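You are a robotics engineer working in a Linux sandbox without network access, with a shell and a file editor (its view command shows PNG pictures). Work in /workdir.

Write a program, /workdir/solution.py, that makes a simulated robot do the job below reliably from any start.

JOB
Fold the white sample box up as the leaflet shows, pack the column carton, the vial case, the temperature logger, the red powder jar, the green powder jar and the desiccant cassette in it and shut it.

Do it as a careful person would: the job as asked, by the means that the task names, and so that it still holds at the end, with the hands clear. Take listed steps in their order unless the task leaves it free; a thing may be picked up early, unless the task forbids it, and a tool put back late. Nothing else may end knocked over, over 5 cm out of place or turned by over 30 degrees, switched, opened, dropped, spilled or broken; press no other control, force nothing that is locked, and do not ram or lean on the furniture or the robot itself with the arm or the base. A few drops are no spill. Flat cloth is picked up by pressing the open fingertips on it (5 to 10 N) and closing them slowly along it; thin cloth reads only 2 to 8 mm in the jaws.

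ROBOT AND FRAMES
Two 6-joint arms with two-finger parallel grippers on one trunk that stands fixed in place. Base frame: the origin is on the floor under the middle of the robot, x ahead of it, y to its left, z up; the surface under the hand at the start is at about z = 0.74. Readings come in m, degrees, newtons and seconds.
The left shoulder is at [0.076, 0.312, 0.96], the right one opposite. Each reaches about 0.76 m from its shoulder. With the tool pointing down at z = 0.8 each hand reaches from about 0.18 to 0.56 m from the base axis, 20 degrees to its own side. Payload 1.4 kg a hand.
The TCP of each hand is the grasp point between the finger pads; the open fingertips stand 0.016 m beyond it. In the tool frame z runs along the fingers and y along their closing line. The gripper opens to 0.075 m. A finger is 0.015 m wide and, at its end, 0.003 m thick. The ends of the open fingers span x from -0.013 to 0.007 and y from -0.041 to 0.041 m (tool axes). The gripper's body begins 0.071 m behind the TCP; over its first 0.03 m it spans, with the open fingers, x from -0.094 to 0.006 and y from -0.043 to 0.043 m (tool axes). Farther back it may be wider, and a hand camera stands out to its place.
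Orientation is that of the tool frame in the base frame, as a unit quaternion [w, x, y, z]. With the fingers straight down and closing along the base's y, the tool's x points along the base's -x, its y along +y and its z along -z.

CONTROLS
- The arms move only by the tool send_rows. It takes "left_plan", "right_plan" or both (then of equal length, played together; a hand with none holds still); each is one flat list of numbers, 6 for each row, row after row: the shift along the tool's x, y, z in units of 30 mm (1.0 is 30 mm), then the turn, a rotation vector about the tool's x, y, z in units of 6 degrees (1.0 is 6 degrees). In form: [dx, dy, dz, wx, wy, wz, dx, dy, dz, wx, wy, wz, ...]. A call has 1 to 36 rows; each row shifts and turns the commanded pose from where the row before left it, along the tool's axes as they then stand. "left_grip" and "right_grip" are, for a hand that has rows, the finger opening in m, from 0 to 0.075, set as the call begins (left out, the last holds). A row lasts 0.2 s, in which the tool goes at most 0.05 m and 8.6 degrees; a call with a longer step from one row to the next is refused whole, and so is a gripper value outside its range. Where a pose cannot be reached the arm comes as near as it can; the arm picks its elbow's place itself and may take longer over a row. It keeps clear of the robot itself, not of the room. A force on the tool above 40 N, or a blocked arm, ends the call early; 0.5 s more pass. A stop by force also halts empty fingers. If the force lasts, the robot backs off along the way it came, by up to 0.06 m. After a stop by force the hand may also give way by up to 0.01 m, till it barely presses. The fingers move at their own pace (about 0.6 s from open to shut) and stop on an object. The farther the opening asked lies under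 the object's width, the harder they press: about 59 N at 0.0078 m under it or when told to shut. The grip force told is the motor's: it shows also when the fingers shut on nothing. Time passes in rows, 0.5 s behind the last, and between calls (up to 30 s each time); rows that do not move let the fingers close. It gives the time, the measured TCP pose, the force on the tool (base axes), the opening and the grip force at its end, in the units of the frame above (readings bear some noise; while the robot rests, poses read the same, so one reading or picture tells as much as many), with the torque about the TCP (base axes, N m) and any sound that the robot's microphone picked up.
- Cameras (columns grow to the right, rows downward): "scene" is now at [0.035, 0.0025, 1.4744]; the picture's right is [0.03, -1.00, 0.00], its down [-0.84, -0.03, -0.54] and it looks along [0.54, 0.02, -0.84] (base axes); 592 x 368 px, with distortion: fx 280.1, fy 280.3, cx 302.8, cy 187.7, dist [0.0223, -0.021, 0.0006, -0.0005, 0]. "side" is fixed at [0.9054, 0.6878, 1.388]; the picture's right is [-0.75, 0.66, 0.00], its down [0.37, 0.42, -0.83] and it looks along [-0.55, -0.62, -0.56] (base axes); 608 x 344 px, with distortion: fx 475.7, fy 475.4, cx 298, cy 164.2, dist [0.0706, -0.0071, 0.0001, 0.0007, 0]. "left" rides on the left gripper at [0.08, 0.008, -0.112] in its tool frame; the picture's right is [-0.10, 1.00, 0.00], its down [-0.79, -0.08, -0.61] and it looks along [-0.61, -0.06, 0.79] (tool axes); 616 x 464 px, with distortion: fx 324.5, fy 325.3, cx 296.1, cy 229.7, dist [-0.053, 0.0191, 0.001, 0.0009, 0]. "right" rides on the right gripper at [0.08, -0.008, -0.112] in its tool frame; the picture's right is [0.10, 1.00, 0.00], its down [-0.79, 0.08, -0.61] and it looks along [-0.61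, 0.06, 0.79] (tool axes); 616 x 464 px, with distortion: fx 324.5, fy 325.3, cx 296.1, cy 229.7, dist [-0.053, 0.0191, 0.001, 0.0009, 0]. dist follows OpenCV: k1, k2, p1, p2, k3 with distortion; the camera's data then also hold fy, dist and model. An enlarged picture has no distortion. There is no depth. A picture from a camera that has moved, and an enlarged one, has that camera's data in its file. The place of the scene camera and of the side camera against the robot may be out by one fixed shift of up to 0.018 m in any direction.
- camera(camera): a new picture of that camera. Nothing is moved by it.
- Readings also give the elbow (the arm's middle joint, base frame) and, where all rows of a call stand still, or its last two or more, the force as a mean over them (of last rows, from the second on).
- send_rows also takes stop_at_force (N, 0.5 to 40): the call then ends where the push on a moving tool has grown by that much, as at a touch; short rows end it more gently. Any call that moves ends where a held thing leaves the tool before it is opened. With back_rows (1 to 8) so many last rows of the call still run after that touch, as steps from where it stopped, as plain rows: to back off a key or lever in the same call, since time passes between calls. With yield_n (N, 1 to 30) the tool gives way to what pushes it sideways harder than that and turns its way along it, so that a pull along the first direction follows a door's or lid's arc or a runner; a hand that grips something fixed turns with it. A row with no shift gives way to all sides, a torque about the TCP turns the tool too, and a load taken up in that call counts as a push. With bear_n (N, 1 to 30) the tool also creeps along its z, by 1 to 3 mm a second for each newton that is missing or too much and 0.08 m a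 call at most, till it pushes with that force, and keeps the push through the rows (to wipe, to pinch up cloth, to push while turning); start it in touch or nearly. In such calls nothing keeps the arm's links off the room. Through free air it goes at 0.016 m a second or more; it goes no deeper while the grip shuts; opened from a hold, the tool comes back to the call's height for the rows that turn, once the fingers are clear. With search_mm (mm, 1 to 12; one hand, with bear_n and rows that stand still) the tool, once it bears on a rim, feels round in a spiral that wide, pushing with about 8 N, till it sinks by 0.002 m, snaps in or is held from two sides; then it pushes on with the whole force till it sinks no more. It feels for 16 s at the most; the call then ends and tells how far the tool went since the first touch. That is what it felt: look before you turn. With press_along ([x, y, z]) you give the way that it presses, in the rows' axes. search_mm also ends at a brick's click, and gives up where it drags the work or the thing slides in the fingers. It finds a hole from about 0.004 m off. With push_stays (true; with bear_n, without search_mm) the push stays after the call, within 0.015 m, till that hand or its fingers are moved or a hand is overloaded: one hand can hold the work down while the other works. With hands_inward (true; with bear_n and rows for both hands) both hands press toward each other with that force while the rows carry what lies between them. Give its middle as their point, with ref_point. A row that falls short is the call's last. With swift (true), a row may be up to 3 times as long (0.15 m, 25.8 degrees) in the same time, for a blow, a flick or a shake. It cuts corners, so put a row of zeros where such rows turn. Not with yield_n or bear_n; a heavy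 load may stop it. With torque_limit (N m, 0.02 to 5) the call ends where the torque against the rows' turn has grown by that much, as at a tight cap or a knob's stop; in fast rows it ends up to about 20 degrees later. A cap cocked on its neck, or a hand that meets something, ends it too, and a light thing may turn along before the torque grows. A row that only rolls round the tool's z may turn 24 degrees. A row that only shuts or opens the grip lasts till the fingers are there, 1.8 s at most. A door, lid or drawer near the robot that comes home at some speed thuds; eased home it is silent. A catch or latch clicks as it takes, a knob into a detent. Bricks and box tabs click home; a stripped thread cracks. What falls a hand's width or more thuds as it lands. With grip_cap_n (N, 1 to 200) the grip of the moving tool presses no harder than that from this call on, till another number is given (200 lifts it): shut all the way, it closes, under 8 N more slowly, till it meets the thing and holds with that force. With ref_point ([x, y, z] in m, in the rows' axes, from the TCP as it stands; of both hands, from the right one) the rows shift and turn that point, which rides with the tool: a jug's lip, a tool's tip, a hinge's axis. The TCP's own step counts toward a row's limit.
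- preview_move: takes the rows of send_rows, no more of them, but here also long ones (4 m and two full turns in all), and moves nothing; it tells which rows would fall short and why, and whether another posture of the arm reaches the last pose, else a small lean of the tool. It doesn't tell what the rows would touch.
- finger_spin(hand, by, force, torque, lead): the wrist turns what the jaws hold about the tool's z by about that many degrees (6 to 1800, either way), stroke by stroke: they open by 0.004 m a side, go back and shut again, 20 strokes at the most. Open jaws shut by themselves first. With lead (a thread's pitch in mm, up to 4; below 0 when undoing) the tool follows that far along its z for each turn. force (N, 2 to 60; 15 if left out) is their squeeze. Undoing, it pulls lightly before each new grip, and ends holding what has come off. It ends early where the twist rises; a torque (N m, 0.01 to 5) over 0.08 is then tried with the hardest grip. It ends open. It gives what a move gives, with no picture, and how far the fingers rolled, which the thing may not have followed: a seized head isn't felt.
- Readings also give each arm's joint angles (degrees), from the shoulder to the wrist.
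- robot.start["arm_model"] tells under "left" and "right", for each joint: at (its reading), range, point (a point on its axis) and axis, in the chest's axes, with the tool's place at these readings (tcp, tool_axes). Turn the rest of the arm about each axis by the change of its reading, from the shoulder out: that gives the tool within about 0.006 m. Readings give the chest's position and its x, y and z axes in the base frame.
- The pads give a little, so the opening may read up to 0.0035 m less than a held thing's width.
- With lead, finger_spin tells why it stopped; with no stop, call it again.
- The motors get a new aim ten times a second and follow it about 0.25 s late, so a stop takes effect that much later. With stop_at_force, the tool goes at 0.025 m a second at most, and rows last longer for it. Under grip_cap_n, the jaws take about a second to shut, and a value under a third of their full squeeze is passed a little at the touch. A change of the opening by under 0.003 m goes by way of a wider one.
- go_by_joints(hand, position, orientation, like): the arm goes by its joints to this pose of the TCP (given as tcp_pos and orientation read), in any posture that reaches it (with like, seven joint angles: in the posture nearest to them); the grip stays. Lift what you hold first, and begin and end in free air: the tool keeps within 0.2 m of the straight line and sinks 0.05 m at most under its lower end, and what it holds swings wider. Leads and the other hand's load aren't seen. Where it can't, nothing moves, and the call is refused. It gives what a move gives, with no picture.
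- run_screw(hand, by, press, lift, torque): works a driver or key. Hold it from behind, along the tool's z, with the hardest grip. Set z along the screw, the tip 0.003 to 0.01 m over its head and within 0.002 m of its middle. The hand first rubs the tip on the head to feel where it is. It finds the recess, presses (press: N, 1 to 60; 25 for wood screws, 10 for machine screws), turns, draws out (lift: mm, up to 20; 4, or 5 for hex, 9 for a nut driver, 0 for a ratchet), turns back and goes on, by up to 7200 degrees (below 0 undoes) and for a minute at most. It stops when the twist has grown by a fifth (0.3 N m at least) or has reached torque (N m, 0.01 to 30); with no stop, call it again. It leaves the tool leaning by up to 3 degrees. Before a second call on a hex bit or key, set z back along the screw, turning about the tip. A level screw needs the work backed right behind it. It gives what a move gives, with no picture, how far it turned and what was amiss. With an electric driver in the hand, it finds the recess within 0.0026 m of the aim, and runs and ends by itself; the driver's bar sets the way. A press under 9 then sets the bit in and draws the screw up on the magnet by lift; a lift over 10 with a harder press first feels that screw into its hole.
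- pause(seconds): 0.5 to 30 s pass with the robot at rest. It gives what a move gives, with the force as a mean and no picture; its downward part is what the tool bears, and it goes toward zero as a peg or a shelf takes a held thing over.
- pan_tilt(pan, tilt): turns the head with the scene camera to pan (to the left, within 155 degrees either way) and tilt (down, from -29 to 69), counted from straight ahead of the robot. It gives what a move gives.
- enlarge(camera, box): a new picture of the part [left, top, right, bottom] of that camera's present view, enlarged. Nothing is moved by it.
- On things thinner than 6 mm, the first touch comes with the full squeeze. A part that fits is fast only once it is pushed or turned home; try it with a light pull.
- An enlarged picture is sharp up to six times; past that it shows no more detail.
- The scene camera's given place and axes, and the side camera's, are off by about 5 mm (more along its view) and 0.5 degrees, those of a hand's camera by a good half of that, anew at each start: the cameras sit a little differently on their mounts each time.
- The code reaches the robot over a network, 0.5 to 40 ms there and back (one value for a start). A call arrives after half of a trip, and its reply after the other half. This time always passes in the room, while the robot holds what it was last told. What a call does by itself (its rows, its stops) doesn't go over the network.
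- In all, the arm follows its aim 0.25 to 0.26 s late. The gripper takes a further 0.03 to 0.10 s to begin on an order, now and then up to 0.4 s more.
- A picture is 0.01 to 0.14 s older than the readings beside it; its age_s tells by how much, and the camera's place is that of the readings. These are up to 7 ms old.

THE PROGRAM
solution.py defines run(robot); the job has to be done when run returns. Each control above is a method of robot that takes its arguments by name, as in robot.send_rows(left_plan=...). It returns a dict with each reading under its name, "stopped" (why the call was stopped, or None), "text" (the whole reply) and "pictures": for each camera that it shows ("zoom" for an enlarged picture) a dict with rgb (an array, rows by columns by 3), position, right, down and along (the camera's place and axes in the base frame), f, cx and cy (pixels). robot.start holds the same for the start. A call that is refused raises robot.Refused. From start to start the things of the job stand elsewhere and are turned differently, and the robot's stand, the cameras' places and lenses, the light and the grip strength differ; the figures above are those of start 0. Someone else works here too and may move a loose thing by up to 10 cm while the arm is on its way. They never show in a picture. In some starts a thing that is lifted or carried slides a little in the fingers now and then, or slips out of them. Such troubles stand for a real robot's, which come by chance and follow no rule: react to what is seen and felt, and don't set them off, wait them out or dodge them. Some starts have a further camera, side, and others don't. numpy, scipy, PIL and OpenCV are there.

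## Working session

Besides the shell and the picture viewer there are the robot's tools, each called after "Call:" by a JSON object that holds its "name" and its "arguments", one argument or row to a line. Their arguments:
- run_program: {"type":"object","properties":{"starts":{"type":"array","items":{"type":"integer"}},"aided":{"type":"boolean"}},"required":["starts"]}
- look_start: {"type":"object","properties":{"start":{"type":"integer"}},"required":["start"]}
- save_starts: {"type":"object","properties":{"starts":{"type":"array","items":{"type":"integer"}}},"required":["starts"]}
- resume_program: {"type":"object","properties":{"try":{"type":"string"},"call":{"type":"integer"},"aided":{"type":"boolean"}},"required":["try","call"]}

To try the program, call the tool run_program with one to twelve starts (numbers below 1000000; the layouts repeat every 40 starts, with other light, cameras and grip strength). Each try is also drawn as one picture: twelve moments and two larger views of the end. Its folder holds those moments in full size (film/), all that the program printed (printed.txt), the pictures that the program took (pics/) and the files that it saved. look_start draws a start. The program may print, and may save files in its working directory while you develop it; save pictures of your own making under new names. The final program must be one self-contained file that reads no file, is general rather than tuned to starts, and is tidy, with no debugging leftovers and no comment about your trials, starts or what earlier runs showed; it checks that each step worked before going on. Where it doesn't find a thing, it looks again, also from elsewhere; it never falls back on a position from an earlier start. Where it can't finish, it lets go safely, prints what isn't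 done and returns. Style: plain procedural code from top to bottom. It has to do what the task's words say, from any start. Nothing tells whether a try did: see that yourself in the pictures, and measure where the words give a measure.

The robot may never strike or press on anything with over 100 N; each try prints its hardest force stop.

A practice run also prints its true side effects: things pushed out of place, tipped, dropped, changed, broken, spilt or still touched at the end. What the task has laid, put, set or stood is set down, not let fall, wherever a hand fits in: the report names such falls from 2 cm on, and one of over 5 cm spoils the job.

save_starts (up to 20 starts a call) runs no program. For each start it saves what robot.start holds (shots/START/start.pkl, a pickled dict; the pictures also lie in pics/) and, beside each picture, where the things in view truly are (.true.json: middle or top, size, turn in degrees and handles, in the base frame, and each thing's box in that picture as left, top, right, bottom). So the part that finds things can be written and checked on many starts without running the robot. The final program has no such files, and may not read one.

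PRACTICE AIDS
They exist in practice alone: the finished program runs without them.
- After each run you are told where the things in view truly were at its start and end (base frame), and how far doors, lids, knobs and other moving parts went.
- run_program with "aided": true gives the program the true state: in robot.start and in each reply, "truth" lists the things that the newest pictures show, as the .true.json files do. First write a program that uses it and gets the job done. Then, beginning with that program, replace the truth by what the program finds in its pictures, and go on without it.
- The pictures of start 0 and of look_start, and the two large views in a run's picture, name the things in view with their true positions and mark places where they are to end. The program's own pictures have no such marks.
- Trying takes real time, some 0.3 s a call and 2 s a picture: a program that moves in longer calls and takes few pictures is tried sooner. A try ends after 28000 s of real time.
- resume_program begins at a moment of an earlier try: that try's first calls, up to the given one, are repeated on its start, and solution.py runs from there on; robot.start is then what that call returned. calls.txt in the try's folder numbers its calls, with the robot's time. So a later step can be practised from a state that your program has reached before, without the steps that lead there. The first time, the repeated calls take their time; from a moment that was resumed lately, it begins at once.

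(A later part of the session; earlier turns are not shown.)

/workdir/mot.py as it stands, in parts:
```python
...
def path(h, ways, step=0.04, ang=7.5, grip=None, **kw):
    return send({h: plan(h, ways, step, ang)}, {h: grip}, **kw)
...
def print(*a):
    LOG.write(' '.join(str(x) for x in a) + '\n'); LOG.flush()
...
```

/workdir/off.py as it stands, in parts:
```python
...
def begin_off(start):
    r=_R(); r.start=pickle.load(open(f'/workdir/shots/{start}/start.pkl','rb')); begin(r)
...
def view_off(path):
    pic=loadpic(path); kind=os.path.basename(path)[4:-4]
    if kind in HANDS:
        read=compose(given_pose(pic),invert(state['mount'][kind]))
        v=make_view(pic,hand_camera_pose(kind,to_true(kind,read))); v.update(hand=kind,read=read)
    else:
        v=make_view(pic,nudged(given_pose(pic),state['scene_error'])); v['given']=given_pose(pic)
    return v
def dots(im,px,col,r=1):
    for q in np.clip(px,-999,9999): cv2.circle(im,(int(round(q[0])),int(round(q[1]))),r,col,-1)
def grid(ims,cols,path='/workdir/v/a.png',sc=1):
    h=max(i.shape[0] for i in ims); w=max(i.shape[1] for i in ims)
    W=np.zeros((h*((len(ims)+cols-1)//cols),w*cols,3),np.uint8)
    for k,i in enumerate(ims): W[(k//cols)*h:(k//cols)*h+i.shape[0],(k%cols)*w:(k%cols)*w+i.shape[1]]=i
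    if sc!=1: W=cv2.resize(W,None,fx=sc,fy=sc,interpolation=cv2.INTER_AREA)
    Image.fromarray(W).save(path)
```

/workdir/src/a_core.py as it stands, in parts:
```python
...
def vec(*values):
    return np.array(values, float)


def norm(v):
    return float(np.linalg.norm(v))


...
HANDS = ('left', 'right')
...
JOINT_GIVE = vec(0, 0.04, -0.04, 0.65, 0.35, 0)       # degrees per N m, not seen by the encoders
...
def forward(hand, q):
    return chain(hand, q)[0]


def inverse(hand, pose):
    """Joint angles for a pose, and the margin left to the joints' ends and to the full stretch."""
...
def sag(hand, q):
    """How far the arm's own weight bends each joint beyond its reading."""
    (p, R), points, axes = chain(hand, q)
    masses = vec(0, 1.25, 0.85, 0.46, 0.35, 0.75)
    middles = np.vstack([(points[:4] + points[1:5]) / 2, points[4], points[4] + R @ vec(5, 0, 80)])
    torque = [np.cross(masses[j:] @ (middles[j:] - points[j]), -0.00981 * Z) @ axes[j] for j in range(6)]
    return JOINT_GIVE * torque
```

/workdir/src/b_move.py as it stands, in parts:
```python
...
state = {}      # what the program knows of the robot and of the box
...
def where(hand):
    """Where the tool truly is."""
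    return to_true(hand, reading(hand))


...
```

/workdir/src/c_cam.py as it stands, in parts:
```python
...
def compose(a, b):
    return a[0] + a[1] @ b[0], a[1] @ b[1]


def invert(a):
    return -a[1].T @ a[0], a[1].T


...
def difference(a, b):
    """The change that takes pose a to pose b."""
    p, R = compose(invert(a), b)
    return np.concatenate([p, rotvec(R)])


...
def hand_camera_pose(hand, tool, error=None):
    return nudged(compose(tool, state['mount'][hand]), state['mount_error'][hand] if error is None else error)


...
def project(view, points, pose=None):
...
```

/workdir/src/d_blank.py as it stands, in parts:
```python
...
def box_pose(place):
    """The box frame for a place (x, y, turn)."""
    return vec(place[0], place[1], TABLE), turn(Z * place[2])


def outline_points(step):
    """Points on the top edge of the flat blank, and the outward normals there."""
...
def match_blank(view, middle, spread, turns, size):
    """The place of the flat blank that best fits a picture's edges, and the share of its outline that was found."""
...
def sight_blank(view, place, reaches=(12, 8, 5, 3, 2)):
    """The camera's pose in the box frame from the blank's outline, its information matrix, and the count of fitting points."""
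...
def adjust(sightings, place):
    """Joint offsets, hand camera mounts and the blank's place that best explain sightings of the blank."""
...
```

```bash
cd /workdir; cat src/c_cam.py src/d_blank.py dev.py e5.py mk.sh last.sh off.py
```

```text
# ---------------------------------------------------------------- cameras
# A view is a dict with a picture, its lens and the camera's true pose (columns: right, down, along).

def given_pose(picture):
    axes = np.array([picture['right'], picture['down'], picture['along']], float).T
    return np.array(picture['position']) * 1000, Rotation.from_matrix(axes).as_matrix()


def compose(a, b):
    return a[0] + a[1] @ b[0], a[1] @ b[1]


def invert(a):
    return -a[1].T @ a[0], a[1].T


def nudged(pose, change):
    """A pose shifted and turned along its own axes."""
    return compose(pose, (change[:3], turn(change[3:])))


def difference(a, b):
    """The change that takes pose a to pose b."""
    p, R = compose(invert(a), b)
    return np.concatenate([p, rotvec(R)])


def make_view(picture, pose):
    rgb = np.asarray(picture['rgb'])
    dist = picture.get('dist')
    return dict(rgb=rgb, gray=cv2.GaussianBlur(rgb.astype(np.float32).mean(2), (0, 0), 0.7), pose=pose,
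                f=vec(picture['f'], picture.get('fy') or picture['f']), centre=vec(picture['cx'], picture['cy']),
                dist=np.zeros(5) if dist is None else np.asarray(dist, float))


def hand_camera_pose(hand, tool, error=None):
    return nudged(compose(tool, state['mount'][hand]), state['mount_error'][hand] if error is None else error)


def hand_view(hand):
    picture = state['robot'].camera(camera=hand)['pictures'][hand]
    read = compose(given_pose(picture), invert(state['mount'][hand]))
    view = make_view(picture, hand_camera_pose(hand, to_true(hand, read)))
    view.update(hand=hand, read=read)
    return view


def scene_view(points=None):
    """The scene camera's picture, enlarged round some points if they are given."""
    if points is None:
        picture = state['robot'].camera(camera='scene')['pictures']['scene']
        view = state['scene'] = make_view(picture, nudged(given_pose(picture), state['scene_error']))
    else:
        height, width = state['scene']['gray'].shape
        pixels = project(state['scene'], points)
        low, high = pixels.min(0), pixels.max(0)
        half = np.minimum(max(high[0] - low[0], (high[1] - low[1]) * width / height) / 2 * vec(1, height / width), vec(width, height) / 2)
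        middle = np.clip((low + high) / 2, half, vec(width, height) - half)
        box = [int(v) for v in np.concatenate([middle - half, middle + half])]
        picture = state['robot'].enlarge(camera='scene', box=box)['pictures']['zoom']
        view = make_view(picture, nudged(given_pose(picture), state['scene_error']))
    view['given'] = given_pose(picture)
    return view


def project(view, points, pose=None):
    at, axes = view['pose'] if pose is None else pose
    local = (np.asarray(points, float) - at) @ axes
    depth = np.maximum(local[..., 2], 10)
    x, y = np.clip(local[..., 0] / depth, -3, 3), np.clip(local[..., 1] / depth, -3, 3)
    k1, k2, p1, p2, k3 = view['dist']
    r2 = np.minimum(x * x + y * y, 2.5)
    gain = 1 + r2 * (k1 + r2 * (k2 + r2 * k3))
    bent = np.stack([x * gain + 2 * p1 * x * y + p2 * (r2 + 2 * x * x), y * gain + p1 * (r2 + 2 * y * y) + 2 * p2 * x * y], -1)
    return view['centre'] + view['f'] * bent


def overhead(view, image, corner, shape, size, height):
    """An image of the view laid flat on the level plane at `height`: rows run along x, columns along y."""
    rows, columns = np.mgrid[:shape[0], :shape[1]]
    points = np.stack([corner[0] + rows * size, corner[1] + columns * size, np.full(shape, height)], -1)
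    pixels = project(view, points).astype(np.float32)
    limit = vec(image.shape[1], image.shape[0]) - 2
    seen = np.all((pixels > 1) & (pixels < limit), -1) & ((points - view['pose'][0]) @ view['pose'][1][:, 2] > 30)
    return cv2.remap(image, pixels[..., 0], pixels[..., 1], cv2.INTER_LINEAR, borderMode=cv2.BORDER_REPLICATE), seen


# ---------------------------------------------------------------- the flat blank
# Box frame: the origin is on the table under the middle of the bottom, +y points to the front wall.

CARD = 2.6
OUTLINE = [[(0, 186.7), (39, 186.7)], [(40, 189.7), (72, 189.7)], [(73, 186.7), (96.2, 186.7), (99.1, 141.4)],
           [(105, 142.2), (138.1, 142.2), (148.1, 122.1), (148.1, 85)], [(150, 84.6), (150, -84.6)],
           [(148.1, -85), (148.1, -121), (138, -140.9), (105, -140.9)],
           [(109.2, -146.1), (125, -163.2), (137.4, -186.6), (137.4, -278.3), (98.1, -293.8)],
           [(92.1, -302.2), (80.8, -340.4), (0, -340.4)]]


def box_pose(place):
    """The box frame for a place (x, y, turn)."""
    return vec(place[0], place[1], TABLE), turn(Z * place[2])


def outline_points(step):
    """Points on the top edge of the flat blank, and the outward normals there."""
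    points, normals = [], []
    for line in OUTLINE:
        for a, b in zip(np.array(line[:-1], float), np.array(line[1:], float)):
            along = unit(b - a)
            for s in np.arange(3, norm(b - a) - 2, step):
                for side in (1, -1):
                    x, y = a + along * s
                    points.append((side * x, y, CARD))
                    normals.append((-side * along[1], along[0], 0))
    return np.array(points), np.array(normals)


def match_blank(view, middle, spread, turns, size):
    """The place of the flat blank that best fits a picture's edges, and the share of its outline that was found."""
    points, normals = outline_points(size)
    pad = int(380 / size)
    count = np.ceil(np.asarray(spread) / size).astype(int)
    corner = np.asarray(middle[:2], float) - (count + pad) * size
    flat, seen = overhead(view, view['gray'], corner, tuple(2 * (count + pad) + 1), size, TABLE + CARD)
    flat = cv2.GaussianBlur(np.log(np.maximum(flat, 70)), (0, 0), 1.2)
    slope = np.stack(np.gradient(flat), -1)
    slope *= (cv2.erode(seen.astype(np.uint8), np.ones((7, 7))) / (np.linalg.norm(slope, axis=-1) + 0.02))[..., None]
    best = (-1, None)
    for angle in turns:
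        R = turn(Z * angle)
        score = np.zeros(2 * count + 1, np.float32)
        for (i, j), normal in zip(np.round(points @ R.T / size)[:, :2].astype(int) + pad, (normals @ R.T)[:, :2]):
            score -= slope[i:i + score.shape[0], j:j + score.shape[1]] @ normal
        peak = np.unravel_index(np.argmax(score), score.shape)
        if score[peak] > best[0]:
            best = score[peak], vec(*(corner + (np.array(peak) + pad) * size), angle)
    return best[1], best[0] / len(points)


def outline_edges(view, pose, points, normals, reach):
    """Where the picture steps from card to table near the projected outline."""
    pixels = project(view, points, pose)
    along = project(view, points + np.cross(normals, Z), pose) - pixels
    across = np.stack([along[:, 1], -along[:, 0]], 1) / (np.linalg.norm(along, axis=1)[:, None] + 1e-9)
    across *= np.sign(np.sum(across * (project(view, points + normals, pose) - pixels), 1))[:, None]
    steps = np.arange(-reach - 3, reach + 3.01, 0.5)
    probes = pixels[:, None] + steps[None, :, None] * across[:, None]
    levels = map_coordinates(view['gray'], [probes[..., 1], probes[..., 0]], order=1, mode='nearest')
    drop = levels[:, :-2] - levels[:, 2:]
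    drop[:, :6] = drop[:, -6:] = 0
    i, k = np.arange(len(points)), np.clip(np.argmax(drop, 1), 6, drop.shape[1] - 7)
    a, b, c = drop[i, k - 1], drop[i, k], drop[i, k + 1]
    offset = steps[k + 1] + 0.5 * np.clip(0.5 * (a - c) / np.minimum(a - 2 * b + c, -1e-6), -1, 1)
    inside, outside = levels[i, k - 4], levels[i, k + 7]
    found = np.all((pixels > 4) & (pixels < np.array(view['gray'].shape[::-1]) - 5), 1) & ((points - pose[0]) @ pose[1][:, 2] > 50)
    found &= (b > 0.04 * inside) & (outside > 0.4 * inside) & (inside > 110)
    return pixels + offset[:, None] * across, across, found


def sight_blank(view, place, reaches=(12, 8, 5, 3, 2)):
    """The camera's pose in the box frame from the blank's outline, its information matrix, and the count of fitting points."""
    points, normals = outline_points(4)
    first = compose(invert(box_pose(place)), view['pose'])
    prior = np.diag(1 / vec(20, 20, 20, 4, 4, 4) ** 2)
    change = np.zeros(6)
    for reach in np.repeat(reaches, 2):
        edges, across, found = outline_edges(view, nudged(first, change), points, normals, reach)
        scale = max(reach / 4, 0.5)

        def miss(x):
            return np.sum((project(view, points[found], nudged(first, x)) - edges[found]) * across[found], 1)

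        for _ in range(4):
            r = miss(change)
            J = np.stack([(miss(change + e * 0.01) - r) / 0.01 for e in np.eye(6)], 1)
            weight = 1 / (1 + (r / scale) ** 2) ** 2 / scale ** 2
            information = J.T @ (J * weight[:, None]) + prior
            change = change - np.linalg.solve(information, J.T @ (weight * r) + prior @ change)
    return nudged(first, change), information, int(np.sum(np.abs(r) < 1))


def find_blank():
    """Look for the blank with the scene camera."""
    for head in ((-12, 60), (-30, 55), (10, 55)):
        state['reply'] = state['robot'].pan_tilt(pan=head[0], tilt=head[1])
        place, share = match_blank(scene_view(), (430, -170), (220, 300), range(-60, 61, 3), 5)
        if share > 0.3:
            return place
    raise Trouble('the flat box was not found')


def blank_corners(place):
    p, R = box_pose(place)
    return p + np.array([(x, y, 0) for x in (-170, 170) for y in (210, -360)]) @ R.T


def adjust(sightings, place):
    """Joint offsets, hand camera mounts and the blank's place that best explain sightings of the blank."""
    spread = np.concatenate([vec(1, 0.7, 0.7, 1, 1.7, 2), vec(2, 2, 4, 0.35, 0.35, 0.2)] * 2 + [vec(25, 25, 3)])
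    joints = [inverse(hand, read)[0] for hand, read, _, _ in sightings]
    joints = [q + sag(sighting[0], q) for q, sighting in zip(joints, sightings)]
    roots = [np.linalg.cholesky(np.linalg.inv(np.linalg.inv(information) * 2 + np.diag(vec(0.5, 0.5, 0.5, 0.12, 0.12, 0.12) ** 2))).T
             for _, _, _, information in sightings]

    def misses(x):
        out = []
        for (hand, _, seen, _), q, root in zip(sightings, joints, roots):
            own = x[:12] if hand == 'left' else x[12:24]
            camera = hand_camera_pose(hand, forward(hand, q + own[:6]), own[6:])
            out.append(root @ difference(seen, compose(invert(box_pose(place + x[24:])), camera)))
        return np.concatenate(out + [x / spread])

    fit = least_squares(misses, np.zeros(27), loss='soft_l1', f_scale=2, x_scale=spread, xtol=1e-4, ftol=1e-4)
    for hand, own in zip(HANDS, (fit.x[:12], fit.x[12:24])):
        state['offsets'][hand], state['mount_error'][hand] = own[:6], own[6:]
    return place + fit.x[24:], np.linalg.norm(fit.fun[:-27].reshape(-1, 6), axis=1)


def looking_pose(hand, target, R, distance):
    """The tool's pose, turned as R, whose camera sees the target above the fingertips."""
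    return target - R @ unit(vec(-0.3, 0, 0.95)) * distance - R @ state['mount'][hand][0], R


def calibrate(place):
    """Sight the blank from several postures of each arm to learn the arms' and the cameras' true errors."""
    postures = {'right': [(0, -10, 80, 0, 10), (25, -20, 60, 20, 60), (30, 0, 0, 0, 40), (-25, -10, -60, 0, -170), (0, -35, 0, 70, -60),
                          (-5, 15, 20, -40, -120), (5, -15, -70, 20, -110)],
                'left': [(-30, -5, -85, 0, 20), (-50, -10, -100, 0, 0), (-20, -25, -30, 40, 90), (-45, 10, -20, -20, 80), (-35, -20, 10, 40, 70),
                         (-15, -10, -120, -10, 100)]}
    sightings = []
    for hand in ('right', 'left'):
        p, B = box_pose(place)
        for lean_x, lean_y, spin, x, y in postures[hand]:
            R = turn(X * lean_x) @ turn(Y * lean_y) @ turn(Z * spin) @ DOWN
            target = p + B @ vec(x, y, 0)
            pose = looking_pose(hand, target, R, 290)
            pose[0][0] = max(pose[0][0], 290)
            pose[0][2] = max(pose[0][2], TABLE + 100)
            toward = unit((ARM_BASE[hand] - pose[0]) * vec(1, 1, 0))
            options = [(pose[0] + toward * back, R) for back in range(0, 121, 20)]
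            pose = next((option for option in options if reachable(hand, [option], 6)), None)
            if pose is None or not swing(hand, pose, rest=2, grip=75):
                continue
            view = hand_view(hand)
            rough, share = match_blank(view, place, (36, 36), place[2] + np.arange(-8, 9, 2), 3)
            seen, information, count = sight_blank(view, rough)
            if count > 70:
                sightings.append((hand, view['read'], seen, information))
        park(hand)
    return sightings


# ================================================================ DEV ONLY
import pickle as _pk, time as _tm, os as _os, glob as _gl
np.set_printoptions(suppress=True, linewidth=200, precision=1)
_LOG = open('log.txt', 'w')
def log(*a):
    _LOG.write(' '.join(str(x) for x in a) + '\n'); _LOG.flush()
_SHORT = {'right side': 'nS', 'left side': 'fS', 'right front ear': 'nFE', 'left front ear': 'fFE', 'right back ear': 'nBE', 'left back ear': 'fBE', 'front wall': 'F', 'wall top': 'T', 'inner wall': 'I', 'back wall': 'B', 'lid': 'L', 'right lid wing': 'nW', 'left lid wing': 'fW', 'lid flap': 'LF'}
_DEV = dict(calls=0, truth=[], pics=0)
class _Proxy:
    def __init__(self, robot):
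        self._r = robot; self.start = robot.start; self.Refused = robot.Refused
        _DEV['truth'] = robot.start.get('truth') or []
    def __getattr__(self, name):
        f = getattr(self._r, name)
        def g(**kw):
            try: r = f(**kw)
            except self.Refused as e:
                log('  REFUSED', name, e); raise
            finally: _DEV['calls'] += 1
            if r.get('truth'): _DEV['truth'] = r['truth']
            if name in ('send_rows', 'go_by_joints'):
                extra = [l for l in r['text'].split('\n') if not l.startswith(('t:', 'left_', 'right_', 'chest', 'head', 'left joints', 'right joints'))]
                if extra: log('  #%d TEXT' % _DEV['calls'], extra)
                if r['stopped']: log('  #%d STOP' % _DEV['calls'], r['stopped'])
            return r
        return g
def true_place():
    for t in _DEV['truth']:
        if t['name'] == 'white sample box':
            return vec(t['centre'][0] * 1000, t['centre'][1] * 1000, (t['yaw']) % 360 - 180)
def true_angles():
    return {_SHORT[t['name'][17:]]: t['now'] for t in _DEV['truth'] if 'now' in t and t['name'][17:] in _SHORT}
def tinfo():
    out = ' '.join('%s=%.0f' % kv for kv in true_angles().items() if abs(kv[1]) > 0.6)
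    for t in _DEV['truth']:
        if t['name'] == 'white sample box': out += ' box %s' % true_place() + (' tilt %s' % t['tilt'] if t['tilt'] else '')
    return out
def show(hand, tag='', local=(0, 0, 16)):
    c, B = box_pose(state['place']); p, R = where(hand); r = state['reply']; a = aim(hand)
    log('#%d' % _DEV['calls'], tag, hand[0], 'tip', B.T @ (p + R @ vec(*local) - c), 'lag', B.T @ (p - a[0]), B.T @ rotvec(R @ a[1].T), 'F', B.T @ force(hand), 'o %.1f g %.0f |' % (opening(hand), r[hand + '_grip_force']), tinfo())
def checkpoint(name):
    _pk.dump(({k: v for k, v in state.items() if k not in ('robot', 'reply')}, _DEV['calls']), open('ck_%s.pkl' % name, 'wb'))
    log('CHECKPOINT', name, 'call', _DEV['calls'], 't', state['reply']['t'], tinfo())
def restore(robot, run, name):
    s, _DEV['calls'] = _pk.load(open('/workdir/runs/%s/ck_%s.pkl' % (run, name), 'rb'))
    state.update(s); state['robot'] = robot; state['reply'] = robot.start
def snap(cam, pt=(0, 0, 0), half=150):
    c, B = box_pose(state['place']); P = c + B @ vec(*pt)
    if cam in HANDS: return state['robot'].camera(camera=cam)
    pts = P + np.array([[x, y, z] for x in (-1, 1) for y in (-1, 1) for z in (-0.3, 0.3)]) * half
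    if cam == 'scene': return scene_view(pts)
    v = state['side']; q = project(v, pts); H, W = v['gray'].shape
    lo, hi = q.min(0), q.max(0); hw = min(max(hi[0] - lo[0], (hi[1] - lo[1]) * W / H) / 2 * 0.8, W / 2); hh = hw * H / W
    m = np.clip((lo + hi) / 2, (hw, hh), (W - hw, H - hh))
    return state['robot'].enlarge(camera='side', box=[int(m[0] - hw), int(m[1] - hh), int(m[0] + hw), int(m[1] + hh)])
def at(pt, R, local=(0, 0, 16)):
    c, B = box_pose(state['place']); R = B @ R
    return c + B @ vec(*pt) - R @ vec(*local), R
def run(robot):
    robot = _Proxy(robot); begin(robot)
    if 'side' in robot.start['pictures']:
        pic = robot.start['pictures']['side']; state['side'] = make_view(pic, given_pose(pic))
    t0 = _tm.process_time()
    park('left', 'right')
    place = find_blank(); log('coarse', place, true_place(), _tm.process_time() - t0)
    sightings = calibrate(place); log(len(sightings), _tm.process_time() - t0)
    place, res = adjust(sightings, place); log('fine', place, true_place(), res, _tm.process_time() - t0)
    for h in HANDS: log(h, np.round(state['offsets'][h], 2).tolist(), state['mount_error'][h])
    view = scene_view(blank_corners(place))
    rough, share = match_blank(view, place, (36, 36), place[2] + np.arange(-8, 9, 2), 3)
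    seen, info, count = sight_blank(view, rough)
    state['scene_error'] = difference(view['given'], compose(box_pose(place), seen)); log('scene', share, count, state['scene_error'])
    state['place'] = place
    scene_view()
    state['reply'] = robot.pause(seconds=0.5)
    checkpoint('cal')
#!/bin/bash
cd /workdir; cat src/*.py dev.py "$@" > solution.py; python3 -m py_compile solution.py
#!/bin/bash
d=$(ls -dt /workdir/runs/*/ | head -1); echo $d; cat $d/log.txt | cut -c1-${1:-230}; cat $d/printed.txt | tail -8; ls $d/pics | grep png | tr '\n' ' '
import glob,pickle,os,json
for _f in sorted(glob.glob('/workdir/src/*.py')): exec(compile(open(_f).read(),_f,'exec'))
from tools import loadpic
from PIL import Image
np.set_printoptions(suppress=True,linewidth=200,precision=1)
class _R: pass
def begin_off(start):
    r=_R(); r.start=pickle.load(open(f'/workdir/shots/{start}/start.pkl','rb')); begin(r)
def load_ck(run,name):
    s,_=pickle.load(open(f'/workdir/runs/{run}/ck_{name}.pkl','rb')); state.update(s)
def view_off(path):
    pic=loadpic(path); kind=os.path.basename(path)[4:-4]
    if kind in HANDS:
        read=compose(given_pose(pic),invert(state['mount'][kind]))
        v=make_view(pic,hand_camera_pose(kind,to_true(kind,read))); v.update(hand=kind,read=read)
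    else:
        v=make_view(pic,nudged(given_pose(pic),state['scene_error'])); v['given']=given_pose(pic)
    return v
def dots(im,px,col,r=1):
    for q in np.clip(px,-999,9999): cv2.circle(im,(int(round(q[0])),int(round(q[1]))),r,col,-1)
def grid(ims,cols,path='/workdir/v/a.png',sc=1):
    h=max(i.shape[0] for i in ims); w=max(i.shape[1] for i in ims)
    W=np.zeros((h*((len(ims)+cols-1)//cols),w*cols,3),np.uint8)
    for k,i in enumerate(ims): W[(k//cols)*h:(k//cols)*h+i.shape[0],(k%cols)*w:(k%cols)*w+i.shape[1]]=i
    if sc!=1: W=cv2.resize(W,None,fx=sc,fy=sc,interpolation=cv2.INTER_AREA)
    Image.fromarray(W).save(path)
```

```bash
cd /workdir; cat a7.py; cat tools.py mont.py; ls runs; ls runs/007_start17 runs/007_start17/pics; cat runs/007_start17/log.txt
```

```text
from off import *
begin_off(17)
place=vec(455,-165,-6); S=[]; ims=[]
for f in sorted(glob.glob('runs/007_start17/pics/0*_[lr]*.png')):
    if '/000' in f: continue
    v=view_off(f)
    rough,share=match_blank(v,place,(36,36),place[2]+np.arange(-8,9,2),3)
    seen,info,count=sight_blank(v,rough)
    tp=compose(box_pose(vec(433,-177,-5)),seen)
    print(f[-13:],rough,'%.2f'%share,count,difference(v['pose'],tp), 'camz %.0f'%(v['pose'][0][2]-740))
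    S.append((v['hand'],v['read'],seen,info))
    im=v['rgb'].copy(); dots(im,project(v,outline_points(4)[0],seen),(255,0,0),2); ims.append(im)
grid(ims,5,sc=0.5)
import numpy as np, json, cv2
from PIL import Image
def loadpic(path):
    d=json.load(open(path.replace('.png','.json')))
    d={k:(np.array(v) if isinstance(v,list) else v) for k,v in d.items()}
    d['rgb']=np.array(Image.open(path).convert('RGB'))
    return d
def project(c,P):
    P=np.asarray(P,float); d=P-c['position']
    z=d@c['along']; x=d@c['right']/z; y=d@c['down']/z
    if 'dist' in c and c['dist'] is not None:
        k1,k2,p1,p2,k3=c['dist']; r2=x*x+y*y; g=1+k1*r2+k2*r2*r2+k3*r2**3
        x,y=x*g+2*p1*x*y+p2*(r2+2*x*x), y*g+p1*(r2+2*y*y)+2*p2*x*y
    return np.stack([c['cx']+c['f']*x,c['cy']+c.get('fy',c['f'])*y],-1)
def rectify(c,o,ex,ey,ur,vr,res):
    u=np.arange(ur[0],ur[1],res); v=np.arange(vr[0],vr[1],res)
    U,V=np.meshgrid(u,v)
    P=np.asarray(o)+U[...,None]*ex+V[...,None]*ey
    q=project(c,P).astype(np.float32)
    return cv2.remap(c['rgb'],q[...,0],q[...,1],cv2.INTER_CUBIC)
import sys,glob,os
from PIL import Image,ImageDraw
# usage: mont.py [run dir or -] cols scale names...
d=sys.argv[1]
if d=='-': d=max(glob.glob('/workdir/runs/*/'),key=os.path.getmtime)
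cols=int(sys.argv[2]); sc=float(sys.argv[3]); names=sys.argv[4:]
fs=[]
for n in names or ['']:
    fs+=sorted(f for f in glob.glob(f'{d}/pics/{n}*.png') if names or not os.path.basename(f).startswith('000'))
ims=[Image.open(f).convert('RGB') for f in fs]
w=int(max(i.width for i in ims)*sc); h=int(max(i.height for i in ims)*sc)
W=Image.new('RGB',(w*cols,h*((len(ims)+cols-1)//cols)))
for i,(im,f) in enumerate(zip(ims,fs)):
    im=im.resize((int(im.width*sc),int(im.height*sc)),Image.LANCZOS); ImageDraw.Draw(im).text((3,3),os.path.basename(f)[:-4],fill=(255,0,0))
    W.paste(im,((i%cols)*w,(i//cols)*h))
W.save('/workdir/v/a.png'); print(W.size)
002_start0
003_start0
004_start1
004_start16
005_start1
006_start1
007_start17
runs/007_start17:
calls.txt
ck_cal.pkl
film
film.png
log.txt
pics
printed.txt
solution.py

runs/007_start17/pics:
000_left.json
000_left.png
000_right.json
000_right.png
000_scene.json
000_scene.png
000_side.json
000_side.png
003_scene.json
003_scene.png
006_right.json
006_right.png
008_right.json
008_right.png
011_right.json
011_right.png
013_right.json
013_right.png
016_right.json
016_right.png
018_right.json
018_right.png
021_right.json
021_right.png
025_left.json
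025_left.png
027_left.json
027_left.png
030_left.json
030_left.png
032_left.json
032_left.png
035_left.json
035_left.png
038_left.json
038_left.png
041_zoom.json
041_zoom.png
042_scene.json
042_scene.png
coarse [ 455. -165.   -6.] [ 433. -177.   -5.] 0.3415838229999999
12 1.679832896
fine [ 421.  -181.3   -6. ] [ 433. -177.   -5.] [ 3.7  2.5  4.4  2.   2.2 24.   1.8  2.4 63.8  1.9  2.9  1.4] 2.161858898
left [2.36, -0.45, -0.24, -0.12, 3.17, -5.8] [-1.3  0.8 -0.9  0.2 -0.5 -0. ]
right [-0.0, -0.67, 0.47, 3.54, 1.96, 0.72] [ 1.8 -0.8 -3.3  0.2 -0.2 -0.1]
scene 0.75051457 359 [11.2 17.5 -7.6 -0.2  0.8  1.3]
CHECKPOINT cal call 34 t 60.8  box [ 433. -177.   -5.]
```

View /workdir/start0/pics/000_scene.png

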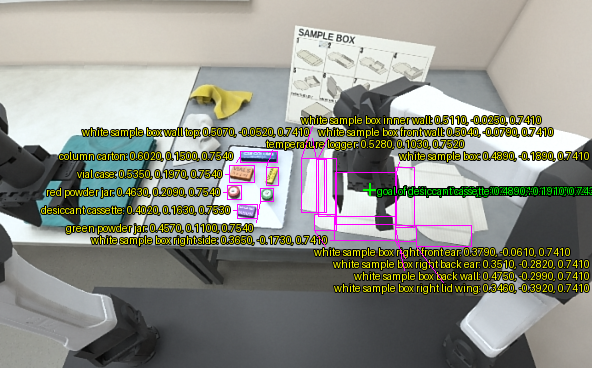

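View /workdir/start0/pics/000_side.png

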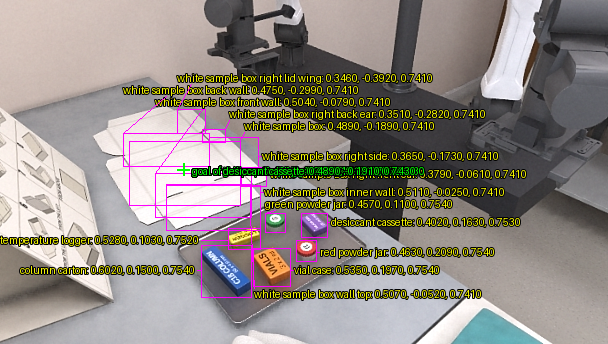

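```bash
cd /workdir; python3 - <<'E'
import re
s=open('src/d_blank.py').read()
s=s.replace("vec(1, 0.7, 0.7, 1, 1.7, 2), vec(2, 2, 4, 0.35, 0.35, 0.2)","vec(1.2, 0.8, 0.8, 2, 2, 3.5), vec(2, 2, 4, 0.4, 0.4, 0.3)")
open('src/d_blank.py','w').write(s)
E
cat > a8.py <<'E'
from off import *
begin_off(17)
place0=vec(455,-165,-6); place=place0.copy(); S=[]; ims=[]
for f in sorted(glob.glob('runs/007_start17/pics/0*_[lr]*.png')):
    if '/000' in f: continue
    v=view_off(f)
    n=sum(s[0]==v['hand'] for s in S)
    wide=n<2
    rough,share=match_blank(v,place,(60,60) if wide else (24,24),place[2]+(np.arange(-12,13,2) if wide else np.arange(-6,7,2)),3)
    seen,info,count=sight_blank(v,rough)
    if count>100:
        S.append((v['hand'],v['read'],seen,info))
        place,res=adjust(S,place0)
    print(f[-13:],rough,'%.2f'%share,count,place,res)
    im=v['rgb'].copy(); dots(im,project(v,outline_points(4)[0],seen),(255,0,0),2); ims.append(im)
for h in HANDS: print(h,np.round(state['offsets'][h],2).tolist(),state['mount_error'][h])
grid(ims,5,sc=0.5)
E
python3 a8.py
```

```text
006_right.png [ 446. -126.   -6.] 0.33 102 [ 435.  -154.    -5.2] [0.3]
008_right.png [ 438.  -178.    -3.2] 0.33 161 [ 416.5 -163.5   -8.1] [10.2  3. ]
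011_right.png [ 422.5 -160.5   -8.1] 0.26 122 [ 423.6 -168.2   -6.5] [17.2  2.6  1.5]
013_right.png [ 447.6 -180.2   -8.5] 0.36 173 [ 418.4 -180.    -5.2] [23.5  1.9  1.8  1.5]
016_right.png [ 418.4 -180.    -5.2] 0.31 152 [ 418.7 -179.9   -5.3] [23.7  2.   2.   1.7  2.1]
018_right.png [ 415.7 -179.9   -5.3] 0.45 208 [ 416.8 -180.5   -5.4] [24.6  1.6  0.7  1.4  2.3  3.1]
021_right.png [ 416.8 -180.5   -5.4] 0.41 187 [ 416.5 -180.7   -5.4] [24.8  1.4  0.6  1.1  2.5  3.   0.9]
/025_left.png [ 419.5 -234.7    0.6] 0.35 225 [ 418.4 -185.6   -6.2] [24.8  1.4  0.7  1.1  2.5  3.1  1.   0.3]
/027_left.png [ 421.4 -194.6   -6.2] 0.46 234 [ 418.5 -185.8   -6.2] [24.8  1.4  0.7  1.1  2.4  3.1  1.   1.5  1.8]
/030_left.png [ 418.5 -179.8   -6.2] 0.36 178 [ 418.2 -185.    -6.1] [24.8  1.4  0.7  1.1  2.4  3.1  1.   1.6  1.7  0.4]
/032_left.png [ 418.2 -182.    -6.1] 0.44 255 [ 418.6 -185.3   -6.3] [24.8  1.5  1.   1.3  2.3  3.3  1.1  2.3  1.4  0.8  1.8]
/035_left.png [ 418.6 -188.3   -6.3] 0.35 166 [ 418.6 -185.    -6.3] [24.8  1.6  1.2  1.4  2.3  3.4  1.1  2.3  1.6  1.1  1.9  1.5]
/038_left.png [ 418.6 -182.    -6.3] 0.57 239 [ 418.7 -184.5   -6.3] [24.8  1.8  1.5  1.6  2.2  3.6  1.3  2.3  2.6  0.8  2.2  1.1  2.3]
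left [2.72, -0.53, -0.28, 0.04, 3.28, -5.99] [-1.5  0.3  0.5  0.1 -0.4 -0. ]
right [-0.68, -0.95, 0.98, 3.49, 1.81, 0.44] [ 1.2 -1.  -4.4  0.   0.  -0. ]
```

```bash
cd /workdir; cat >> a8.py <<'E'
S=S[1:]
place,res=adjust(S,place0); print(place,res)
for h in HANDS: print(h,np.round(state['offsets'][h],2).tolist(),state['mount_error'][h])
v=view_off('runs/007_start17/pics/006_right.png')
rough,share=match_blank(v,place,(12,12),place[2]+np.arange(-2,3,2),3)
seen,info,count=sight_blank(v,rough); print(rough,share,count)
S.append((v['hand'],v['read'],seen,info))
place,res=adjust(S,place0); print(place,res)
for h in HANDS: print(h,np.round(state['offsets'][h],2).tolist(),state['mount_error'][h])
pickle.dump(S,open('v/S17.pkl','wb'))
E
python3 a8.py | tail -7
```

```text
[ 418.5 -184.5   -6.4] [1.7 1.1 1.3 2.3 2.8 1.2 2.3 2.6 0.8 2.1 1.1 2.3]
left [2.73, -0.54, -0.26, 0.04, 3.27, -6.0] [-1.5  0.3  0.4  0.1 -0.4 -0. ]
right [-0.62, -0.88, 0.97, 3.46, 1.71, 0.46] [ 0.6 -0.7 -4.6 -0.  -0.  -0. ]
[ 421.5 -184.5   -6.4] 0.32993618 150
[ 418.7 -184.7   -6.3] [1.6 1.4 1.6 2.2 2.7 1.1 2.3 2.6 0.8 2.3 1.1 2.4 2.1]
left [2.74, -0.51, -0.31, 0.06, 3.29, -5.96] [-1.5  0.3  0.5  0.1 -0.4 -0. ]
right [-0.64, -0.86, 0.9, 3.53, 1.8, 0.46] [ 0.6 -0.6 -4.6 -0.   0.1 -0. ]
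```

View /workdir/v/a.png

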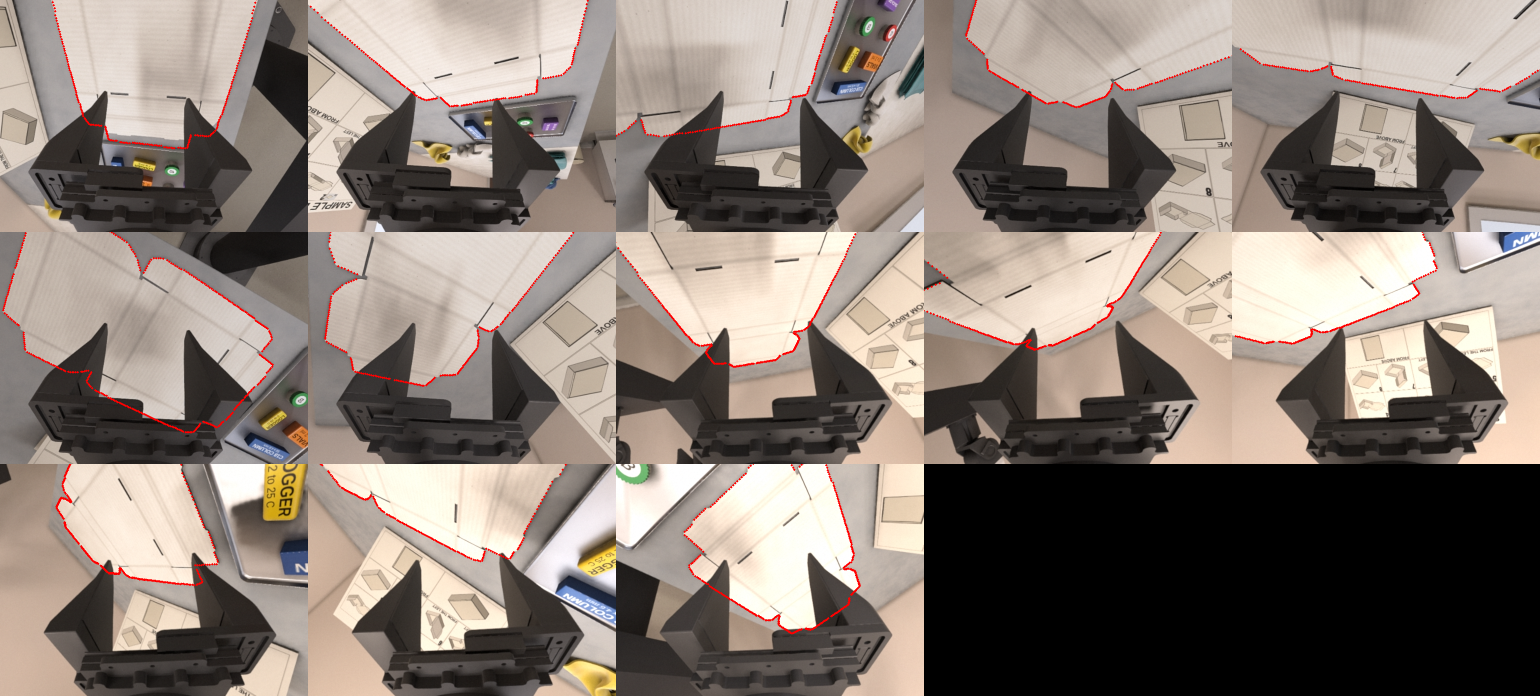

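```bash
cd /workdir; cat > a9.py <<'E'
from off import *
import json
begin_off(17)
S=pickle.load(open('v/S17.pkl','rb'))
print([ (t['name'],t.get('centre'),t.get('yaw')) for t in json.load(open('shots/17/pics/000_scene.true.json')) if t['name']=='white sample box'] if os.path.exists('shots/17/pics/000_scene.true.json') else os.listdir('shots/17'))
def adj(sightings, place, ps, gives=False, bases=False):
    spread = np.concatenate([vec(1.2, 0.8, 0.8, 2, 2, 3.5), vec(2, 2, 4, 0.4, 0.4, 0.3)] * 2 + [ps]+[vec(0,.1,.1,.5,.5,0)*(1 if gives else 1e-3)+1e-4]*2)
    joints = [inverse(hand, read)[0] for hand, read, _, _ in sightings]
    tq=[sag(s[0],q)/np.where(JOINT_GIVE==0,1,JOINT_GIVE) for q,s in zip(joints,sightings)]
    roots = [np.linalg.cholesky(np.linalg.inv(np.linalg.inv(information) * 2 + np.diag(vec(0.5, 0.5, 0.5, 0.12, 0.12, 0.12) ** 2))).T for _, _, _, information in sightings]
    def misses(x):
        out = []
        for (hand, _, seen, _), q, t,root in zip(sightings, joints, tq,roots):
            own = x[:12] if hand == 'left' else x[12:24]; g=x[27:33] if hand=='left' else x[33:39]
            camera = hand_camera_pose(hand, forward(hand, q + own[:6]+t*(JOINT_GIVE+g)), own[6:])
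            out.append(root @ difference(seen, compose(invert(box_pose(place + x[24:27])), camera)))
        return np.concatenate(out + [x / spread])
    fit = least_squares(misses, np.zeros(39), loss='soft_l1', f_scale=2, x_scale=spread)
    cov=np.linalg.inv(fit.jac.T@fit.jac)
    np.set_printoptions(precision=2)
    print('cost %.1f'%fit.cost, place+fit.x[24:27], np.sqrt(np.diag(cov))[24:27]); print(' L',fit.x[:12],fit.x[27:33]); print(' R',fit.x[12:24],fit.x[33:39]); print(np.linalg.norm(fit.fun[:-39].reshape(-1, 6), axis=1))
adj(S,vec(433,-177,-5),vec(25,25,3))
adj(S,vec(433,-177,-5),vec(.5,.5,.4))
adj(S,vec(433,-177,-5),vec(25,25,3),True)
adj(S,vec(433,-177,-5),vec(.5,.5,.4),True)
E
python3 a9.py
```

```text
Traceback (most recent call last):
  File "/workdir/a9.py", line 5, in <module>
    print([ (t['name'],t.get('centre'),t.get('yaw')) for t in json.load(open('shots/17/pics/000_scene.true.json')) if t['name']=='white sample box'] if os.path.exists('shots/17/pics/000_scene.true.json') else os.listdir('shots/17'))
                                                                                                                      ~^^^^^^^^
TypeError: string indices must be integers, not 'str'
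```

```bash
cd /workdir; sed -i '5d' a9.py; python3 a9.py; python3 -c "
import json;d=json.load(open('shots/17/pics/000_scene.true.json'));print(d.keys());
for t in d[list(d.keys())[-1]][:30]: print(t)" | cut -c1-420
```

```text
cost 32.5 [ 418.68 -184.71   -6.34] [0.97 1.22 0.15]
 L [ 2.74 -0.51 -0.31  0.06  3.29 -5.96 -1.54  0.27  0.54  0.13 -0.36 -0.01] [-0. -0. -0.  0. -0. -0.]
 R [-0.64 -0.86  0.91  3.52  1.8   0.46  0.62 -0.64 -4.57 -0.02  0.06 -0.01] [-0. -0.  0. -0.  0.  0.]
[1.58 1.38 1.59 2.24 2.72 1.13 2.33 2.61 0.82 2.33 1.15 2.43 2.11]
cost 83.2 [ 425.85 -177.47   -5.46] [1.1  0.55 0.12]
 L [ 1.74 -0.66  0.01 -0.08  3.25 -6.06 -1.55  0.45  0.02  0.11 -0.37 -0.01] [-0. -0. -0. -0. -0.  0.]
 R [ 0.2   0.79 -1.75  4.43  1.81  0.43  1.02 -2.55 -4.09  0.06  0.05 -0.03] [-0. -0.  0.  0. -0.  0.]
[1.9  5.65 1.5  3.04 7.8  3.94 2.04 2.46 0.69 1.73 1.   1.93 2.47]
cost 29.9 [ 419.02 -184.67   -6.31] [1.04 1.32 0.16]
 L [ 2.75  0.04 -0.21  0.03  3.36 -5.93 -1.32  0.31  0.49  0.12 -0.37 -0.03] [-0.   -0.06 -0.01 -0.07 -0.23 -0.  ]
 R [-0.62 -0.5   0.61  3.47  1.83  0.45  0.54 -0.33 -4.73  0.    0.07  0.  ] [-0.   -0.04  0.06 -0.11  0.02  0.  ]
[1.36 1.09 1.61 2.32 2.53 1.3  2.26 2.42 1.13 1.75 1.11 2.32 2.09]
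cost 77.4 [ 426.28 -177.38   -5.43] [1.12 0.53 0.12]
 L [ 1.73 -0.12  0.08 -0.08  3.32 -6.04 -1.34  0.54 -0.05  0.11 -0.39 -0.03] [ 0.   -0.05 -0.   -0.15 -0.18  0.  ]
 R [ 0.23  1.73 -1.67  4.31  1.84  0.44  0.91 -1.91 -4.54  0.1   0.06 -0.02] [-0.   -0.1  -0.03 -0.01 -0.36  0.  ]
[1.54 4.12 1.8  2.82 6.98 4.27 1.98 2.14 0.97 1.3  0.99 1.85 2.44]
dict_keys(['time_s', 'things'])
{'name': 'white sample box', 'centre': [0.433, -0.177, 0.741], 'size': [0.203, 0.173, 0.003], 'yaw': 175.0, 'tilt': 0, 'foot_top_z': [0.74, 0.743], 'box': [299, 159, 361, 205]}
{'name': 'column carton', 'centre': [0.537, 0.143, 0.754], 'size': [0.115, 0.028, 0.02], 'yaw': -93.0, 'tilt': 0, 'foot_top_z': [0.744, 0.764], 'box': [207, 151, 242, 165]}
{'name': 'white sample box inside', 'top': [0.433, -0.178, 0.743], 'size': [0.176, 0.136], 'yaw': 175.0}
{'name': 'vial case', 'centre': [0.471, 0.191, 0.754], 'size': [0.066, 0.042, 0.02], 'yaw': -102.0, 'tilt': 0, 'foot_top_z': [0.744, 0.764], 'box': [195, 171, 220, 185]}
{'name': 'temperature logger', 'centre': [0.462, 0.098, 0.752], 'size': [0.058, 0.024, 0.017], 'yaw': -16.0, 'tilt': 0, 'foot_top_z': [0.744, 0.761], 'box': [233, 167, 245, 185]}
{'name': 'red powder jar', 'centre': [0.4, 0.206, 0.754], 'size': [0.036, 0.036, 0.021], 'yaw': -96.0, 'tilt': 0, 'foot_top_z': [0.744, 0.765], 'box': [195, 192, 209, 206]}
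{'name': 'green powder jar', 'centre': [0.39, 0.107, 0.754], 'size': [0.036, 0.036, 0.021], 'yaw': -96.0, 'tilt': 0, 'foot_top_z': [0.744, 0.765], 'box': [230, 189, 244, 203]}
{'name': 'desiccant cassette', 'centre': [0.338, 0.162, 0.753], 'size': [0.05, 0.034, 0.018], 'yaw': -101.0, 'tilt': 0, 'foot_top_z': [0.744, 0.762], 'box': [208, 210, 228, 223]}
{'name': 'steel sample tray', 'centre': [0.437, 0.152, 0.746], 'size': [0.22, 0.29, 0.012], 'yaw': -96.0, 'tilt': 0, 'foot_top_z': [0.74, 0.752], 'box': [177, 145, 258, 236]}
{'name': 'white sample box right front ear', 'centre': [0.317, -0.054, 0.741], 'handles': [[0.323, -0.032, 0.741]], 'moves': 'turns', 'axis': [1.0, -0.08, 0.0], 'pivot': [0.314, -0.083, 0.741], 'now': -0.0, 'shut_open': [90.0, 0.0], 'box': [284, 205, 305, 220]}
{'name': 'white sample box right side', 'centre': [0.307, -0.166, 0.741], 'moves': 'turns', 'axis': [0.08, 1.0, 0.0], 'pivot': [0.332, -0.168, 0.741], 'now': 0.0, 'shut_open': [90.0, 0.0], 'box': [305, 200, 364, 219]}
{'name': 'white sample box inner wall', 'centre': [0.446, -0.012, 0.741], 'handles': [[0.447, 0.003, 0.741]], 'moves': 'turns', 'axis': [1.0, -0.08, 0.0], 'pivot': [0.444, -0.036, 0.741], 'now': -0.0, 'shut_open': [90.0, 0.0], 'box': [266, 151, 285, 206]}
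{'name': 'white sample box wall top', 'centre': [0.444, -0.039, 0.741], 'moves': 'turns', 'axis': [1.0, -0.08, 0.0], 'pivot': [0.444, -0.043, 0.741], 'now': -0.0, 'shut_open': [90.0, 0.0], 'box': [282, 175, 287, 205]}
{'name': 'white sample box front wall', 'centre': [0.442, -0.066, 0.741], 'moves': 'turns', 'axis': [1.0, -0.08, 0.0], 'pivot': [0.44, -0.09, 0.741], 'now': -0.0, 'shut_open': [90.0, 0.0], 'box': [285, 148, 303, 207]}
{'name': 'white sample box right back ear', 'centre': [0.299, -0.276, 0.741], 'handles': [[0.301, -0.297, 0.741]], 'moves': 'turns', 'axis': [-1.0, 0.08, 0.0], 'pivot': [0.3, -0.249, 0.741], 'now': 0.0, 'shut_open': [90.0, 0.0], 'box': [360, 199, 381, 214]}
{'name': 'white sample box back wall', 'centre': [0.424, -0.287, 0.741], 'moves': 'turns', 'axis': [-1.0, 0.08, 0.0], 'pivot': [0.426, -0.263, 0.741], 'now': -0.0, 'shut_open': [90.0, 0.0], 'box': [350, 143, 377, 200]}
```

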